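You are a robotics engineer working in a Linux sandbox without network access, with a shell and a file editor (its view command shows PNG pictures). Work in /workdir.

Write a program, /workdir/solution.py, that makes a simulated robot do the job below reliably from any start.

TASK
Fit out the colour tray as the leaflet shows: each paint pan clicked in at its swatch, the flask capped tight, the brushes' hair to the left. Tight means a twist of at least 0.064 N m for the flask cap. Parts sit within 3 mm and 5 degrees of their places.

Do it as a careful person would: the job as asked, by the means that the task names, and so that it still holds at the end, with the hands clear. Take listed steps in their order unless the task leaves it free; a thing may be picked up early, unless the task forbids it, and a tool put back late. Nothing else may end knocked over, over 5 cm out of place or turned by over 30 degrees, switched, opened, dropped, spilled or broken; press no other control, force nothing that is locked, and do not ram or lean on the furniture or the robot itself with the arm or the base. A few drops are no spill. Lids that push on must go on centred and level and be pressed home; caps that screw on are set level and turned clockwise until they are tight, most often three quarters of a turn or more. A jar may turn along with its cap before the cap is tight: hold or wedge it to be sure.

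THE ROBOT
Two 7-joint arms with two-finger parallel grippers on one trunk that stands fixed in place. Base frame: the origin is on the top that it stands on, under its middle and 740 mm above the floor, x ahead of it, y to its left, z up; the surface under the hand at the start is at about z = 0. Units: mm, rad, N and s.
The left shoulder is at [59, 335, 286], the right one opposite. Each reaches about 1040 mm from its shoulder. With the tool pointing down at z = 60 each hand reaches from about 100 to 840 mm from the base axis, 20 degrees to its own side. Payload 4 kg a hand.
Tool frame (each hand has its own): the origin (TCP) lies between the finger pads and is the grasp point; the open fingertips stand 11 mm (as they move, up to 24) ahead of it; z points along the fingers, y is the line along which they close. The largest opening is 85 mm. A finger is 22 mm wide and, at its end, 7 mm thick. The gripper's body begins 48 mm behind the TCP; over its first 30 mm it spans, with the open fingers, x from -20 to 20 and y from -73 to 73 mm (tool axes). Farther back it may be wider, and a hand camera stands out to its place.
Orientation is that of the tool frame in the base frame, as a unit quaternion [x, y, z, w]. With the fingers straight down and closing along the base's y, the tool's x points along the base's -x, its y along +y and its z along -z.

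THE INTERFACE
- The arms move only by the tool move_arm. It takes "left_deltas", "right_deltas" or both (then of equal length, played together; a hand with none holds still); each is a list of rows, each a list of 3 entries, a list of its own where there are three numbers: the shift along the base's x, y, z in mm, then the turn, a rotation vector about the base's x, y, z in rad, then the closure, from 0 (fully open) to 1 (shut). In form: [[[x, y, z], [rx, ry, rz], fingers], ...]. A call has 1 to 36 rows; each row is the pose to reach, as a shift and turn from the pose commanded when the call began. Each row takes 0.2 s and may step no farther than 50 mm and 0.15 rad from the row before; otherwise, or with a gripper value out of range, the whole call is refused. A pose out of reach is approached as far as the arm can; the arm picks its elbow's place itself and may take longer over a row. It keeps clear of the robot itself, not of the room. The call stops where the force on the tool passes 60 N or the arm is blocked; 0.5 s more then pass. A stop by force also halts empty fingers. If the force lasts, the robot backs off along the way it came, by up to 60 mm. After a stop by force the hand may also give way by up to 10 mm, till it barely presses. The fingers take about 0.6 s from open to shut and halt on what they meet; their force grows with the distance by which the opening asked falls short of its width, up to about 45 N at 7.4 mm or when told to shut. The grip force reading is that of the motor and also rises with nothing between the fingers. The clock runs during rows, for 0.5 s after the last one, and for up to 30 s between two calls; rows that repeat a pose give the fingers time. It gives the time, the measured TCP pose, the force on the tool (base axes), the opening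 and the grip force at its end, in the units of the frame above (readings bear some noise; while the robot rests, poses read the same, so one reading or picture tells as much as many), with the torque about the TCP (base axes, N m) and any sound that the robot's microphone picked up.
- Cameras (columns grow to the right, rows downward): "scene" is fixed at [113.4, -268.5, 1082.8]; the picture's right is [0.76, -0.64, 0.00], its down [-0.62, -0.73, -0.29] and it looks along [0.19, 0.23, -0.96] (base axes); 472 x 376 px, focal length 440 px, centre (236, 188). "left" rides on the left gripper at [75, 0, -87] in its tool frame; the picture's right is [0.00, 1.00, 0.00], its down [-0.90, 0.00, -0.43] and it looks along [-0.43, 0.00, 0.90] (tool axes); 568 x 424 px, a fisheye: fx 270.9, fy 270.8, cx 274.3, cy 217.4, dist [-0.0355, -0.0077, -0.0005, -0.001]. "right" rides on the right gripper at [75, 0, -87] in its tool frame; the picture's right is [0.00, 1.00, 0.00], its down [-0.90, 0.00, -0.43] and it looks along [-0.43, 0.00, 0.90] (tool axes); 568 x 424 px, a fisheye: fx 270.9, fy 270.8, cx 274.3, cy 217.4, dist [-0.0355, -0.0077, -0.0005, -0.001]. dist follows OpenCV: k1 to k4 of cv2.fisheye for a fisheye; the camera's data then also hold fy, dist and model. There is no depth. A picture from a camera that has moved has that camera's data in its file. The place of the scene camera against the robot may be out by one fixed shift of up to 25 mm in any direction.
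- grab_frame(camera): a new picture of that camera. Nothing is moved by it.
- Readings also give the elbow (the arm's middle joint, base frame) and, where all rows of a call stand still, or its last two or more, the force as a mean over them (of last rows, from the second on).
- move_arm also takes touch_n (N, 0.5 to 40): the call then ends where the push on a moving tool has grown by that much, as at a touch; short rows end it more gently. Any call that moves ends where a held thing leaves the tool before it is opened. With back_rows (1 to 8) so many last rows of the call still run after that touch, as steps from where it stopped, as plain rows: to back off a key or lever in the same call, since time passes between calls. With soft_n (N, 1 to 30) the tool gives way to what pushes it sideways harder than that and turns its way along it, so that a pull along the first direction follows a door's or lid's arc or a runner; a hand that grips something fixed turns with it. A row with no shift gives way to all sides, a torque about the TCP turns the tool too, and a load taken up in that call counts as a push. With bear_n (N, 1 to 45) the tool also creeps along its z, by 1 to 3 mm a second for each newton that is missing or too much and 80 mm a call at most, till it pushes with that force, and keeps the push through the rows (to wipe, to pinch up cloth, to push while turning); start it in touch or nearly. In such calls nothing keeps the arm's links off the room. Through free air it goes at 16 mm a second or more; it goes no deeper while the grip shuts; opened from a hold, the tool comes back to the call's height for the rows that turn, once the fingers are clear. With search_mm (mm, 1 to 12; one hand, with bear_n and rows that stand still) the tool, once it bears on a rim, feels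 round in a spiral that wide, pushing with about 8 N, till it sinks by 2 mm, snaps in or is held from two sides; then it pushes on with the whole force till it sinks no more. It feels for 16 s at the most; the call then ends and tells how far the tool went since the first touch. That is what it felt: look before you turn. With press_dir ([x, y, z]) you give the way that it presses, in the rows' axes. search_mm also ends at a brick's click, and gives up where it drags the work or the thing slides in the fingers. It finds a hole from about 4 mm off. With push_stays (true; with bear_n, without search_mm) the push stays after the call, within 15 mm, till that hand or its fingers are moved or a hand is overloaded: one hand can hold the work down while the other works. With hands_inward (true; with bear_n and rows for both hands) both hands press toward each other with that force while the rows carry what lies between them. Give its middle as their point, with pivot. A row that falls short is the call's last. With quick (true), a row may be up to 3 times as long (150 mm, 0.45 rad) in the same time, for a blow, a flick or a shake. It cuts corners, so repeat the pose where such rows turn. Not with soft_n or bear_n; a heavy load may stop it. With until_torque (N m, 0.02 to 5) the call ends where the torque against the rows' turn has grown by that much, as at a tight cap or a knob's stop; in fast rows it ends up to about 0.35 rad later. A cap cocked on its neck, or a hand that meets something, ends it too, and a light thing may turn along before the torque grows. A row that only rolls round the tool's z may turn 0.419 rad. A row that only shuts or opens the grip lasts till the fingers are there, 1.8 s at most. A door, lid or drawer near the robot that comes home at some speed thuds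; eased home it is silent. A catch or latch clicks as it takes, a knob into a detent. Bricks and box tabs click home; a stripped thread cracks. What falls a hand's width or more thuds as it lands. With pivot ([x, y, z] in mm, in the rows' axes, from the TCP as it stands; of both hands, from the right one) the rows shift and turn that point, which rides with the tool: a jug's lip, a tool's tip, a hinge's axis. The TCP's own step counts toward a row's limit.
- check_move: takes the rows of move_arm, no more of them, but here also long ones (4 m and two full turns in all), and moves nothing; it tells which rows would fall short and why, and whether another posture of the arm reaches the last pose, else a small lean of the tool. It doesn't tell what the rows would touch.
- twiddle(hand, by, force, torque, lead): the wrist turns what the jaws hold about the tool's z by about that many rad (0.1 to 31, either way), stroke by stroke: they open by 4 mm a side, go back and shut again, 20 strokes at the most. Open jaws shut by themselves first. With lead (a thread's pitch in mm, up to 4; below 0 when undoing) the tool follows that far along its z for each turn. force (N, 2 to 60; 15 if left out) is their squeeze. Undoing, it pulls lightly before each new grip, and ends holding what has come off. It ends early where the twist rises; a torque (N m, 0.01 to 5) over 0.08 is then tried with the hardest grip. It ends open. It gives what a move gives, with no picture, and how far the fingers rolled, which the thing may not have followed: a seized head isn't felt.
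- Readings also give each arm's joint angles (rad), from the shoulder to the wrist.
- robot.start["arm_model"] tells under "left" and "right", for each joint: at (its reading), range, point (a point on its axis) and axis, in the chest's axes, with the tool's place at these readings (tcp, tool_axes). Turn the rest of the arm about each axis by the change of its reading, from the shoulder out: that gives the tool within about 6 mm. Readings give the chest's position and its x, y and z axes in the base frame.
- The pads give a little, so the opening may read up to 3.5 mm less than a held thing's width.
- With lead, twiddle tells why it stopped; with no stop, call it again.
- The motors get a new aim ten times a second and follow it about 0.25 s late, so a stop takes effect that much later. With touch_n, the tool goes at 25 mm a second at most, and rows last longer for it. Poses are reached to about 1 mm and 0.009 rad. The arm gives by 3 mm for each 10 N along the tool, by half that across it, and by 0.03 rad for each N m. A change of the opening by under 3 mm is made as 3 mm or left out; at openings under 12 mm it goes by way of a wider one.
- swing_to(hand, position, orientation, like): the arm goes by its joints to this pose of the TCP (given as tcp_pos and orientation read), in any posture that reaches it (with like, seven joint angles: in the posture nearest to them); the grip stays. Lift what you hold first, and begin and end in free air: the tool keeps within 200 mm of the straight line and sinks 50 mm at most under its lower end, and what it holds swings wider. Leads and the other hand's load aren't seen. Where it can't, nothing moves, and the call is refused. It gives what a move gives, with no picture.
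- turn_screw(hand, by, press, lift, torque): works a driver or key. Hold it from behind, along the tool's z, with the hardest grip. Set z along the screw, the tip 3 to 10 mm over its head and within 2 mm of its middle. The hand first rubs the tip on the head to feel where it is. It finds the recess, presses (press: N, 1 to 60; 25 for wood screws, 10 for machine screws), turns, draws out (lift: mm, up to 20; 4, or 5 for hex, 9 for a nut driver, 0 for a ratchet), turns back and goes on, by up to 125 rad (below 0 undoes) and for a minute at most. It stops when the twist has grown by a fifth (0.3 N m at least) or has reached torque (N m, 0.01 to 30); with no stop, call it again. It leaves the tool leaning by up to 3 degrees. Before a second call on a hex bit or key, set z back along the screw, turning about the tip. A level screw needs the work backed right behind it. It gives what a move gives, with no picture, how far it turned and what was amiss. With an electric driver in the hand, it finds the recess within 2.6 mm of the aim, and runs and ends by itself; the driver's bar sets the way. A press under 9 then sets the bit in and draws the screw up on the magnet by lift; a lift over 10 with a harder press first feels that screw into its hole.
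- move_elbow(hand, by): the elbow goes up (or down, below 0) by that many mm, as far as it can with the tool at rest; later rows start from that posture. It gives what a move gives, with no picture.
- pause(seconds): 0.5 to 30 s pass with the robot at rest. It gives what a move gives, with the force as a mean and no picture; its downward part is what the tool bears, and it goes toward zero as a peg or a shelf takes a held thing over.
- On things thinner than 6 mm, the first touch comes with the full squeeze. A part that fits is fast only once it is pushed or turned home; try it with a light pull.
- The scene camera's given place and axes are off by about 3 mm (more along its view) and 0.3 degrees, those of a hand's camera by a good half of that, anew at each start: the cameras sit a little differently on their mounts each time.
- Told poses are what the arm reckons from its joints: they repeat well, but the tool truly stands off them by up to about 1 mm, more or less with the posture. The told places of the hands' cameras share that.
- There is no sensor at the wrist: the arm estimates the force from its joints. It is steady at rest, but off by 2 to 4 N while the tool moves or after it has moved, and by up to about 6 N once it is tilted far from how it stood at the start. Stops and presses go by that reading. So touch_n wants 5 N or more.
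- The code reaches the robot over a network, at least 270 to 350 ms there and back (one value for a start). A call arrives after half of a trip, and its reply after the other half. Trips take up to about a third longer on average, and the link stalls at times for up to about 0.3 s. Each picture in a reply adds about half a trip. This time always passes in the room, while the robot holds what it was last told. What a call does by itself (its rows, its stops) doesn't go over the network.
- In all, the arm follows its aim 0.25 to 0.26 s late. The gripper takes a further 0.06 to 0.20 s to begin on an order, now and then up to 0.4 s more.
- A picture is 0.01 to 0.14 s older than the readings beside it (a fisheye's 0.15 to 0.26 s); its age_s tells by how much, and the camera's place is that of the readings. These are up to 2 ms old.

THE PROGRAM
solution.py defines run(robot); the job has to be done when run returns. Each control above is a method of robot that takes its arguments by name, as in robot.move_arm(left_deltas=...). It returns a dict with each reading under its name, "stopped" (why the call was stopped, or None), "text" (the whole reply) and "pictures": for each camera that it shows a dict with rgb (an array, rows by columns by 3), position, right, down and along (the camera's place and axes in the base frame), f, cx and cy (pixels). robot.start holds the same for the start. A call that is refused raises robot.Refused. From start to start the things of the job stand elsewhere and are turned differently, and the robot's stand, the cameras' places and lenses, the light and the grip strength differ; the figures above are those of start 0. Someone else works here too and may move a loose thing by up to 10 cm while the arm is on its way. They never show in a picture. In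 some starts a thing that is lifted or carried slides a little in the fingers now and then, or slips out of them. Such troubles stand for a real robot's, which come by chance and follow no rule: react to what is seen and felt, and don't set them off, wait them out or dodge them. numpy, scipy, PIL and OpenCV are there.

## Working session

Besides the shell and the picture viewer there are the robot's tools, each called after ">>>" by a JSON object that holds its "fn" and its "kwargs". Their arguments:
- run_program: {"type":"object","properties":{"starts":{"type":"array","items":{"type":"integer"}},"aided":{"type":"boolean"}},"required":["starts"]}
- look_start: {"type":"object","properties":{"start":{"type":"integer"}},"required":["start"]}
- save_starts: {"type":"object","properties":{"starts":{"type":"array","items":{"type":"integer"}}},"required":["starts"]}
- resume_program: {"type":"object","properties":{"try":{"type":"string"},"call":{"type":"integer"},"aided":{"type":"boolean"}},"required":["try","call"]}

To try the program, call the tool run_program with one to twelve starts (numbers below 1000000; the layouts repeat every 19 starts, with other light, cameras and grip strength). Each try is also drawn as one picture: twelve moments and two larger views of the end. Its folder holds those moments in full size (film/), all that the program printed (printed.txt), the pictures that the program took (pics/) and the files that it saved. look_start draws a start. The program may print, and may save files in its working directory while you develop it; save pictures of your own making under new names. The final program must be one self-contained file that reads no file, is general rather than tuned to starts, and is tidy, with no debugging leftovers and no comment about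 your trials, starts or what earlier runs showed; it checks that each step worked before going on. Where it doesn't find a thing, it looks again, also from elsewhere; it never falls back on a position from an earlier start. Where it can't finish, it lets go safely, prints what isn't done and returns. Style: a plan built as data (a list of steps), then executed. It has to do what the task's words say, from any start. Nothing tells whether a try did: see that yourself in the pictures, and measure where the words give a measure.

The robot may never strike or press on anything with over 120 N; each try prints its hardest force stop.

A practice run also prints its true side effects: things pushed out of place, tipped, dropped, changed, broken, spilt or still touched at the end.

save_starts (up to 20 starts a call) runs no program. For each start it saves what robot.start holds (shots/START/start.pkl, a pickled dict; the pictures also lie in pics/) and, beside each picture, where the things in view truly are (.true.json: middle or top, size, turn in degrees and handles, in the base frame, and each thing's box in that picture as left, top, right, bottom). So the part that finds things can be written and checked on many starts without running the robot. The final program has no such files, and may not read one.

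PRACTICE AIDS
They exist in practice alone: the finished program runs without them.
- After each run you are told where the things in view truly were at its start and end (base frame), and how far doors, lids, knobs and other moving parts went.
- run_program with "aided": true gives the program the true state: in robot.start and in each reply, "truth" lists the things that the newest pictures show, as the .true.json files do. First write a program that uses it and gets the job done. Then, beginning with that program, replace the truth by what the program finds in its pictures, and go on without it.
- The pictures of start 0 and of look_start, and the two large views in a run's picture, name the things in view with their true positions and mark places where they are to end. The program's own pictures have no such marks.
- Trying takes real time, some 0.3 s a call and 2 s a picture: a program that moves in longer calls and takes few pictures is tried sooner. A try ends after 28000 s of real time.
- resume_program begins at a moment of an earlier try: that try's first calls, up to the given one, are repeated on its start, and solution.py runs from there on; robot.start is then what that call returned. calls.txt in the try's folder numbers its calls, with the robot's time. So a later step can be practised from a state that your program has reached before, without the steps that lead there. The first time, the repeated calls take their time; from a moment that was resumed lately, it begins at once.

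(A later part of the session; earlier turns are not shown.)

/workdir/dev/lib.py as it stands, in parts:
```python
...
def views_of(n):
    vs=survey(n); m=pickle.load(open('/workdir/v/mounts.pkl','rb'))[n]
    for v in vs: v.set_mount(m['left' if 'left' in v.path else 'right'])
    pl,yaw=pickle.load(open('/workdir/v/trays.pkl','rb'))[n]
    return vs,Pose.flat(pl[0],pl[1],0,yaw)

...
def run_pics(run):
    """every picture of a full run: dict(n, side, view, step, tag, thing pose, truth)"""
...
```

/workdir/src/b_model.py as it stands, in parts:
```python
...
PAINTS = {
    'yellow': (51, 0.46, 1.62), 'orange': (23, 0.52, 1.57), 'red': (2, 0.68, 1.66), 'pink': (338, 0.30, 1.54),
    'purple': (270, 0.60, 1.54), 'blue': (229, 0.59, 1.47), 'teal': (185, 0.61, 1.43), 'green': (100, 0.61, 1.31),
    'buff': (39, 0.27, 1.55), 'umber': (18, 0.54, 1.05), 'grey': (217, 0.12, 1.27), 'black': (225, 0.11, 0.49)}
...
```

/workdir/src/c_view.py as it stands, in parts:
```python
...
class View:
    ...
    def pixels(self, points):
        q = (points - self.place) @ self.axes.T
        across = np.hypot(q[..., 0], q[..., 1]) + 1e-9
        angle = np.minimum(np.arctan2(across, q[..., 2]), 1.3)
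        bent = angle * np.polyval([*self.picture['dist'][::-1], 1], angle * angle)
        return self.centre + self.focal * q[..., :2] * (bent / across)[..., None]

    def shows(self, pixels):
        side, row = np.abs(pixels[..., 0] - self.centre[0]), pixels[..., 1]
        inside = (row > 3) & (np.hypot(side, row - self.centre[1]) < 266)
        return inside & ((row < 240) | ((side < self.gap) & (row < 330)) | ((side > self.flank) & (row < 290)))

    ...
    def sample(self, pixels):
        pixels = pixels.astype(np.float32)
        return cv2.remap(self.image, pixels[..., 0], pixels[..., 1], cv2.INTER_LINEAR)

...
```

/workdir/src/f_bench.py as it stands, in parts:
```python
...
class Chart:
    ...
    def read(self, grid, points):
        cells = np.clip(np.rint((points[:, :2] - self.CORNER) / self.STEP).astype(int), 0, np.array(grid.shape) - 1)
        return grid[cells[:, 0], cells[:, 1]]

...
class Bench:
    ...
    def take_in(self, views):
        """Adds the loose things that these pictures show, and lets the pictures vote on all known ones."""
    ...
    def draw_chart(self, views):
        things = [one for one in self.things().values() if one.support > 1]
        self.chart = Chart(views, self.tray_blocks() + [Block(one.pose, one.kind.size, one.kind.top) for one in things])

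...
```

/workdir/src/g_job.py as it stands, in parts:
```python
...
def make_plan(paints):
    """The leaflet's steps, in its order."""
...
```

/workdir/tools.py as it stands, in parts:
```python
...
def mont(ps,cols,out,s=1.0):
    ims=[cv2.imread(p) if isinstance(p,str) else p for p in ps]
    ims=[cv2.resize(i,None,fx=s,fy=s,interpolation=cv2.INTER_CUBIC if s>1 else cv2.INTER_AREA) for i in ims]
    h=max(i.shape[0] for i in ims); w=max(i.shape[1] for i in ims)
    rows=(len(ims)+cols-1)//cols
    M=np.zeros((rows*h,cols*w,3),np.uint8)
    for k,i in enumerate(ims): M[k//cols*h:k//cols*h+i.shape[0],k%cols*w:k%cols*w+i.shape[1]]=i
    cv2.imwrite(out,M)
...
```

```bash
cd /workdir; cat dev/wrap.py; echo ------; cat dev/t19.py; echo ------; cat dev/t24.py; echo -----; cat dev/lib.py; echo ----; cat dev/build.sh; echo ----; cat dev/sum.py; echo; cat dev/sl.sh; echo ---
```

```text
# ======== development logging
import builtins, time as _time, pickle as _pickle
_LOG = open('log.txt', 'w'); np.set_printoptions(precision=1, suppress=True, linewidth=250)
def log(*a): builtins.print(*a, file=_LOG, flush=True)
def print(*a): builtins.print(*a); log('!!', *a)
_S = {'step': None, 'n': 0, 'rec': []}
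class _Robot:
    def __init__(s, r): s.r = r; s.start = r.start; s.Refused = r.Refused
    def __getattr__(s, name):
        def call(**kw):
            r = getattr(s.r, name)(**kw); _S['n'] += 1
            side = next((k.split('_')[0] for k in kw if k.endswith('_deltas')), kw.get('hand', kw.get('camera')))
            if name == 'grab_frame':
                st = _S['step']; key = st.name.split()[0] if st and st.colour else st.kind.name if st else 'tray'
                tr = [(t['name'][:8], t['centre'], t['yaw'], t['tilt']) for t in r.get('truth', []) if key in t['name'] or 'tray' in t['name']]
                log(f"#{_S['n']} pic {side}", tr or ''); _S['pic'] = r['pictures'][side]; _S['truth'] = r.get('truth'); return r
            if name == 'check_move':
                if 'fall short' in r['text']: log(f"#{_S['n']} check", r['text'][:200])
                return r
            rows = kw.get(side + '_deltas', [])
            extra = [l[:160] for l in r['text'].split('\n') if not l.startswith(('left_', 'right_', 'chest', 'time_s', 'stopped')) and 'joints allow' not in l]
            yl = np.degrees(yaw_and_lean(Rot.from_quat(r[side + '_orientation'])))
            log(f"#{_S['n']} {r['time_s']:.1f} {side[0]} {'' if name == 'move_arm' else name}{len(rows)}", {k: v for k, v in kw.items() if not k.endswith('_deltas')} or '', np.array(r[side + '_tcp_pos']), yl, 'w', r[side + '_gripper_width'], 'F', np.array(r[side + '_force']), 'Mz', r[side + '_moment'][2], (r['stopped'] or '')[:150].replace('the force on the tool changed by as much as was asked', 'touch').split('; the commanded')[0], extra or '')
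            return r
        return call
def _wrap(cls, name, before=None, after=None):
    f = getattr(cls, name)
    def g(self, *a, **k):
        m = before(self, *a) if before else None
        r = f(self, *a, **k)
        if after: after(self, r, m, *a)
        return r
    setattr(cls, name, g)
def _p(p): return '%s %.1f' % (p.place, p.yaw / DEG)
def _start(self, step): _S['step'] = step; log('==', step.name, 'cpu %.0f' % _time.process_time())
_wrap(Job, 'carry_out', _start)
_wrap(Job, 'choose', after=lambda s, r, m, step, thing, *a: log('   take', _p(thing.pose), 'q%.2f' % thing.quality, thing.support, s.arm.side, 'w', r[0].width, 'lean %.0f' % (r[0].lean / DEG), 'direct' if r[1] else 'staged'))
_wrap(Bench, 'take_in', after=lambda s, r, m, v: log('   things', '; '.join('%s %d,%d q%d/%d%s' % (k.name[:7], *t.pose.place[:2], 100 * t.quality, t.support, '?' if t.doubtful else '') for k, t in s.things().items()), 'MISSING', [k.name for k in s.plan if not k.done and k not in s.things()]))
def _seat(f):
    def g(arm, goal):
        r = f(arm, goal); log('   seat', r, 'above %.1f' % above(arm, goal), 'off', (arm.pose.place - goal.place)[:2]); return r
    return g
lay_in, click_in, screw_on = map(_seat, (lay_in, click_in, screw_on))
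_twist = twist_held
def twist_held(arm):
    r = _twist(arm); log('   twist %.3f' % r); return r
_wrap(Job, 'survey', after=lambda s, r, m: log('   mounts', [a.mount for a in s.arms], _p(s.bench.tray)))
def _ch(s, view, step):
    _S['rec'].append(dict(n=_S['n'], pic=_S['pic'], truth=_S['truth'], step=step.name, kind=step.kind.name, mount=s.arm.mount, width=s.arm.width, hw=s.hold.width, tool=(s.arm.pose.place, s.arm.pose.turn.as_quat()), held=(s.held.place, s.held.turn.as_quat()), tray=(s.bench.tray.place, s.bench.tray.yaw)))
    return s.held
_wrap(Job, 'check_held', _ch, lambda s, r, m, view, step: log('   held', m.place, '->', s.held.place, 'part at', _p(s.arm.pose * s.held), 'tray', _p(s.bench.tray)))
_refit = refit_tray
def refit_tray(view, pose, filled):
    f = _refit(view, pose, filled); _S['fit'] = f; return f
_wrap(Bench, 'follow_tray', after=lambda s, r, m, v: log('   tray', r, _S['fit'] and 'share %.2f seen %.2f dz %.1f' % (_S['fit'].share, _S['fit'].seen, _S['fit'].pose.place[2])))
_sight = sight
def sight(view, kind, pose, reach=(3, 3, 6), score=0.9):
    r = _sight(view, kind, pose, reach, score)
    if reach[0] > 5: log('   sight', r and (_p(r.pose), 'share %.2f' % r.share, np.round(r.tint * 100)))
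    return r
_run = run
def run(robot):
    try: _run(_Robot(robot))
    finally: _pickle.dump(_S['rec'], open('held.pkl', 'wb')); log('cpu %.0f' % _time.process_time())
------
exec(open('dev/lib.py').read())
cv2.setNumThreads(1)
class Fake:
    def __init__(s):
        s.start={}
        for side,y,q in (('left',278,0),('right',-278,0)):
            s.start.update({side+'_tcp_pos':[355,y,240],side+'_orientation':tool_turn(math.pi,0).as_quat(),side+'_joint angles':[0]*7,side+'_gripper_width':85,side+'_elbow':[200,330*np.sign(y),680]})
    def put(s,**kw):
        side=[k for k in kw if k.endswith('_deltas')][0].split('_')[0]; d,r,g=kw[side+'_deltas'][-1]; st=s.start
        st[side+'_tcp_pos']=np.array(st[side+'_tcp_pos'])+d; st[side+'_orientation']=(Rot.from_rotvec(r)*Rot.from_quat(st[side+'_orientation'])).as_quat()
        A=Arm(s,side); st[side+'_joint angles']=[0]*6+[A.outward*(math.pi-A.polar(A.pose)[3])]; st['stopped']=None; st['text']=''; s.rows+=len(kw[side+'_deltas'])+4
        return st
    rows=0
    move_arm=put
    def check_move(s,**kw): return {'text':''}
    def move_elbow(s,**kw): return s.start
for n in map(int,sys.argv[1:]):
    vs,tray=views_of(n); F=Fake(); J=Job(F); B=J.bench; B.tray=tray; B.plan=make_plan(B.read_swatches(vs)); t0=time.process_time(); B.take_in(vs); J.arm=J.arms[1]
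    out=[]; t1=time.process_time()
    for step in B.plan:
        for k in range(4):
            th=B.things().get(step)
            if th is None: out.append(step.name+' MISSING'); break
            try: hold,direct=J.choose(step,th,[],DETOUR*(k+1))
            except Mishap as m: out.append(f'{step.name} {m}'); break
            A=J.arm; tool=th.pose*hold.tool; aw=B.awkwardness(A,tool,hold.opening,B.blocks(but=th)); A.travel(tool,110); B.forget(th); J.hold=hold; J.held=hold.tool.inverse()
            tag='%s%s(%d,%d)%s'%(step.name[:6],'?' if th.doubtful else '',*th.pose.place[:2],A.side[0])+(' %d°'%(-hold.lean/DEG) if hold.lean else '')+(' aw%.1f'%aw if aw>1.5 else '')
            if direct:
                c,way=J.best_way_home(A,step,J.ways_home(A,step,B.blocks()),hold,A.pose); A.travel(B.home(step)*way.tool,80); step.done=True
                if aw>1.5 or c>6 or th.doubtful or k or (A.side=='right')==(step.kind is PAN): out.append(tag+(' home%.1f'%c if c>6 else ''))
                break
            J.set_down(step); out.append(tag+'->(%d,%d)'%tuple(B.sightings[-1].pose.place[:2]))
    print(n,'%.0fs+%.0fs rows %d'%(t1-t0,time.process_time()-t1,F.rows),' | '.join(out),flush=True)
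------
exec(open('dev/lib.py').read())
cv2.setNumThreads(1)
ims=[]
sets=[(r[4:],[p['view'] for p in run_pics(r) if p['step'] is None],views_of(int(r[9:]))[1]) for r in ('015_start0','015_start4','016_start12','016_start5')]+[(str(n),*views_of(n)) for n in (1,2,7,10,9,13,15,16)]
for name,vs,tray in sets:
    B=Bench(); B.tray=tray; B.plan=make_plan(list(PAINTS)); B.take_in(vs); t=time.process_time()
    C=Chart(vs,B.tray_blocks()+[Block(Pose.flat(*o.pose.place[:2],0,o.pose.yaw),o.kind.size,20) for o in B.things().values()]); t=time.process_time()-t
    x,y=np.meshgrid(np.arange(-400,900,5.),np.arange(-900,900,5.),indexing='ij'); P=np.dstack([x,y,0*x]); rgb=0; W=1e-9
    for v in vs: px=v.pixels(P); d=np.linalg.norm(P-v.place,axis=2); w=v.shows(px)*(300/d)**4; rgb=rgb+w[...,None]*v.sample(px)/v.grey; W=W+w
    a=np.clip(rgb/W[...,None]*130,0,255).astype(np.uint8)[...,::-1].copy()
    for m,c in ((C.to_clutter>0,(0,255,0)),(C.to_tall>0,(0,0,255))): cv2.drawContours(a,cv2.findContours(m.astype(np.uint8),cv2.RETR_LIST,cv2.CHAIN_APPROX_NONE)[0],-1,c,1)
    o=a[::-1,::-1][20:-30,20:-10].copy(); cv2.putText(o,name+' %.1f'%t,(5,15),0,.5,(0,255,255),1); ims.append(o)
mont(ims,4,'v/a.png',1.1)
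ims=[]
for r in run_pics('016_start5'):
    if r['tag']=='pick' and r['step']=='flask':
        f=fit_edges(r['view'],FLASK.edges,r['take'],np.array([7,7,10.])); o=crop(r['view'],r['take'],FLASK,80,2); cv2.putText(o,'%d sh%.2f seen%.2f'%(r['n'],f.share,f.seen),(5,15),0,.55,(0,255,255),1); ims.append(o)
mont([cv2.imread('v/a.png'),np.hstack(ims[:4])],1,'v/b.png'); b=cv2.imread('v/b.png'); cv2.imwrite('v/b.png',b[:b.shape[0]//2+320])
-----
import sys,time,os; sys.path.insert(0,'/workdir')
from tools import *
for f in sorted(glob.glob('/workdir/src/[a-z]_*.py')): exec(compile(open(f).read(),f,'exec'))
np.set_printoptions(precision=2,suppress=True,linewidth=200)
def survey(n):
    d=sorted(glob.glob(f'/workdir/runs/00[678]_start{n}'))[-1]
    ps=[p for p in sorted(glob.glob(d+'/pics/*.png')) if 'scene' not in p]
    vs=[View(loadpic(p),85,np.zeros(6)) for p in ps]
    for v,p in zip(vs,ps): v.path=p
    return vs
def truth(n): return json.load(open(f'/workdir/shots/{n}/pics/000_scene.true.json'))['things']
def calibrated(n):
    vs=survey(n); pl,yaw=pickle.load(open('/workdir/v/trays.pkl','rb'))[n]; out={}
    for side in ('left','right'):
        mine=[v for v in vs if side in v.path]; fs=[(v,refit_tray(v,Pose.flat(pl[0],pl[1],0,yaw),())) for v in mine]; fs=[(v,f) for v,f in fs if f and f.share>.85]
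        m,tray=calibrate(*zip(*fs)); out[side]=(m,tray,0)
        for v in mine: v.set_mount(m)
    return vs,out
KINDS=[PAN,ERASER,TILE,CUP,FLASK,CAP]
KN={k.name:k for k in KINDS+[BRUSH]}
def sightings(n):
    rows,pl,yaw=pickle.load(open(f'/workdir/v/s{n}.pkl','rb'))
    return [Sighting(KN[k],Pose.flat(*p,y),t,q,d) for k,p,y,t,q,d in rows],Pose.flat(*pl,yaw)

def views_of(n):
    vs=survey(n); m=pickle.load(open('/workdir/v/mounts.pkl','rb'))[n]
    for v in vs: v.set_mount(m['left' if 'left' in v.path else 'right'])
    pl,yaw=pickle.load(open('/workdir/v/trays.pkl','rb'))[n]
    return vs,Pose.flat(pl[0],pl[1],0,yaw)

import re
def run_pics(run):
    """every picture of a full run: dict(n, side, view, step, tag, thing pose, truth)"""
    d='/workdir/runs/'+run; L=open(d+'/log.txt').read().split('\n'); ps=[p for p in sorted(glob.glob(d+'/pics/*.png')) if not os.path.basename(p).startswith('000')]
    m=[l for l in L if l.startswith('   mounts')][0]; ms=[np.array(eval(x)) for x in re.findall(r'array\((\[[^]]*\])\)',m)]
    out=[]; step=None; w={'r':85,'l':85}; take=None; tray=None
    for i,l in enumerate(L):
        if l.startswith('== '): step=l[3:].split(' cpu')[0]
        if l.startswith('   take'): t=re.findall(r'-?[\d.]+',l); take=Pose.flat(*map(float,t[:3]),float(t[3])*DEG)
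        g=re.match(r'#\d+ [\d.]+ ([lr]) .* w ([\d.]+) F',l)
        if g: w[g[1]]=float(g[2])
        g=re.match(r'#(\d+) pic (\w+) ?(.*)',l)
        if g:
            side=g[2]; v=View(loadpic(ps[len(out)]),w[side[0]],ms[side=='left']); v.path=ps[len(out)]
            tag='pick' if L[i+1].startswith('   sight') else 'held' if L[i+2].startswith('   held') else 'look'
            out.append(dict(run=run,n=int(g[1]),side=side,view=v,step=step,tag=tag,take=take,truth=[dict(zip(('name','centre','yaw','tilt'),t)) for t in (eval(g[3]) if g[3] else []) if 'colour' not in t[0]],next=L[i+1:i+3]))
    return out
def kind_of(step): return next(s.kind for s in make_plan(list(PAINTS)) if s.name==step)
def crop(view,pose,kind,half=70,z=3,draw=True):
    c=view.pixels(pose.at([0,0,kind.height])); im=view.picture['rgb'][:,:,::-1]
    M=np.array([[z,0,z*(half-c[0])],[0,z,z*(half-c[1])]],float); o=cv2.warpAffine(np.ascontiguousarray(im),M,(2*half*z,2*half*z),flags=cv2.INTER_CUBIC)
    if draw:
        for p in view.pixels(pose.at(kind.edges[:,:3])): cv2.circle(o,tuple(np.rint((p-c+half)*z).astype(int)),1,(255,0,255),-1)
    return o
----
#!/bin/sh
# dev/build.sh [extra files]: solution.py with logging;  dev/build.sh final: without
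cd /workdir
if [ "$1" = final ]; then cat src/*.py > solution.py; else cat src/*.py dev/wrap.py "$@" > solution.py; fi
python -c "import ast;ast.parse(open('solution.py').read())"
----
import sys,re,glob
for pat in sys.argv[1:]:
  for d in sorted(glob.glob('/workdir/runs/'+pat+'*')):
    L=open(d+'/log.txt').read().split('\n'); out=[]; t=0; cur=None; things=0
    for l in L:
        g=re.match(r'#(\d+) ([\d.]+) ([lr]) ',l)
        if g: t=float(g[2]); n=g[1]
        if l.startswith('== '):
            if cur: out.append('%s %ds%s'%(cur[0],t-cur[1],cur[2]))
            cur=[l[3:].split(' cpu')[0].replace(' pan',''),t,'']
            if not out: out.append('survey %ds'%t)
        if l.startswith('   things'):
            things+=1
            if things==1: out0=[x for x in l[10:].split(' MISSING')[0].split('; ') if '?' in x]+[l.split('MISSING')[1].strip()]
            elif cur: cur[2]+=' look'
        if cur is None:
            if l.startswith('!!'): out.append(l)
            continue
        if l.startswith('   take'): w=l.split(); cur[2]+=' '+w[-6][0]+('' if w[-1]=='direct' else '>'+w[-2])
        if 'search_mm' in l: cur[2]+=' S'
        elif 'bear_n' in l: cur[2]+=' P'
        if l.startswith('   seat'): w=l.split(); cur[2]+=' %s%s'%('' if w[1]=='True' else 'FAIL#%s:'%n,w[3])
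        if l.startswith('   twist'): cur[2]+=' T'+l.split()[1]
        if l.startswith('   held'):
            m=re.findall(r'\[[^]]*\]',l)
            if m[0]!=m[1]: cur[2]+=' slid#%s%s'%(n,m[1])
        if l.startswith('!!'): cur[2]+=' !#%s %s!'%(n,l.split(': ',1)[-1][:70])
        if 'heard' in l and 'snap' not in l: cur[2]+=' #%s %s'%(n,re.search(r'heard[^\']*',l)[0])
        if g and re.search(r'stopped in',l) and 'touch' not in l.split('stopped in')[1] and 'search_mm' not in l: cur[2]+=' STOP#%s %s'%(n,l.split('hand): ')[-1][:40])
    out.append('%s %ds%s'%(cur[0],t-cur[1],cur[2]))
    print(d.split('/')[-1],out0,' | '.join(out),'|',L[-2])

#!/bin/sh
# dev/sl.sh run 'step pattern' [n]: compact log of one step
awk -v p="^== $2" '$0 ~ /^== / {on = ($0 ~ p)} on' runs/$1/log.txt | grep -v '^   things' | sed -e "s/('colour t', [^)]*),* *//" -e 's/ pic \(left\|right\)/ pic/' -e 's/Mz [-0-9.]* *//' -e 's/  */ /g' -e "s/'//g" -e 's/stopped in row/row/' -e 's/ (\(left\|right\) hand)//' | cut -c1-${W:-210} | head -${3:-200}
---
```

```bash
cd /workdir; cat > dev/t24.py <<'EOF'
exec(open('dev/lib.py').read())
cv2.setNumThreads(1)
ims=[]
sets=[(r[4:],[p['view'] for p in run_pics(r) if p['step'] is None],views_of(int(r[9:]))[1]) for r in ('015_start0','015_start4','016_start12','016_start5')]+[(str(n),*views_of(n)) for n in (1,2,7,10,9,13,15,16)]
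for name,vs,tray in sets:
    B=Bench(); B.tray=tray; B.plan=make_plan(list(PAINTS)); B.take_in(vs); t=time.process_time()
    B.draw_chart(vs); C=B.chart; t=time.process_time()-t
    x,y=np.meshgrid(np.arange(-400,900,5.),np.arange(-900,900,5.),indexing='ij'); P=np.dstack([x,y,0*x]); rgb=0; W=1e-9
    for v in vs: px=v.pixels(P); d=np.linalg.norm(P-v.place,axis=2); w=v.shows(px)*(300/d)**4; rgb=rgb+w[...,None]*v.sample(px)/v.grey; W=W+w
    a=np.clip(rgb/W[...,None]*130,0,255).astype(np.uint8)[...,::-1].copy()
    for m,c in ((C.to_clutter>0,(0,255,0)),(C.to_tall>0,(0,0,255))): cv2.drawContours(a,cv2.findContours(m.astype(np.uint8),cv2.RETR_LIST,cv2.CHAIN_APPROX_NONE)[0],-1,c,1)
    o=a[::-1,::-1][20:-30,20:-10].copy(); cv2.putText(o,name+' %.1f'%t,(5,15),0,.5,(0,255,255),1); ims.append(o)
mont(ims,4,'v/b.png',1.3)
EOF
time timeout 550 python dev/t24.py
```

```text
real	2m12.536s
user	2m2.521s
sys	0m6.209s
```

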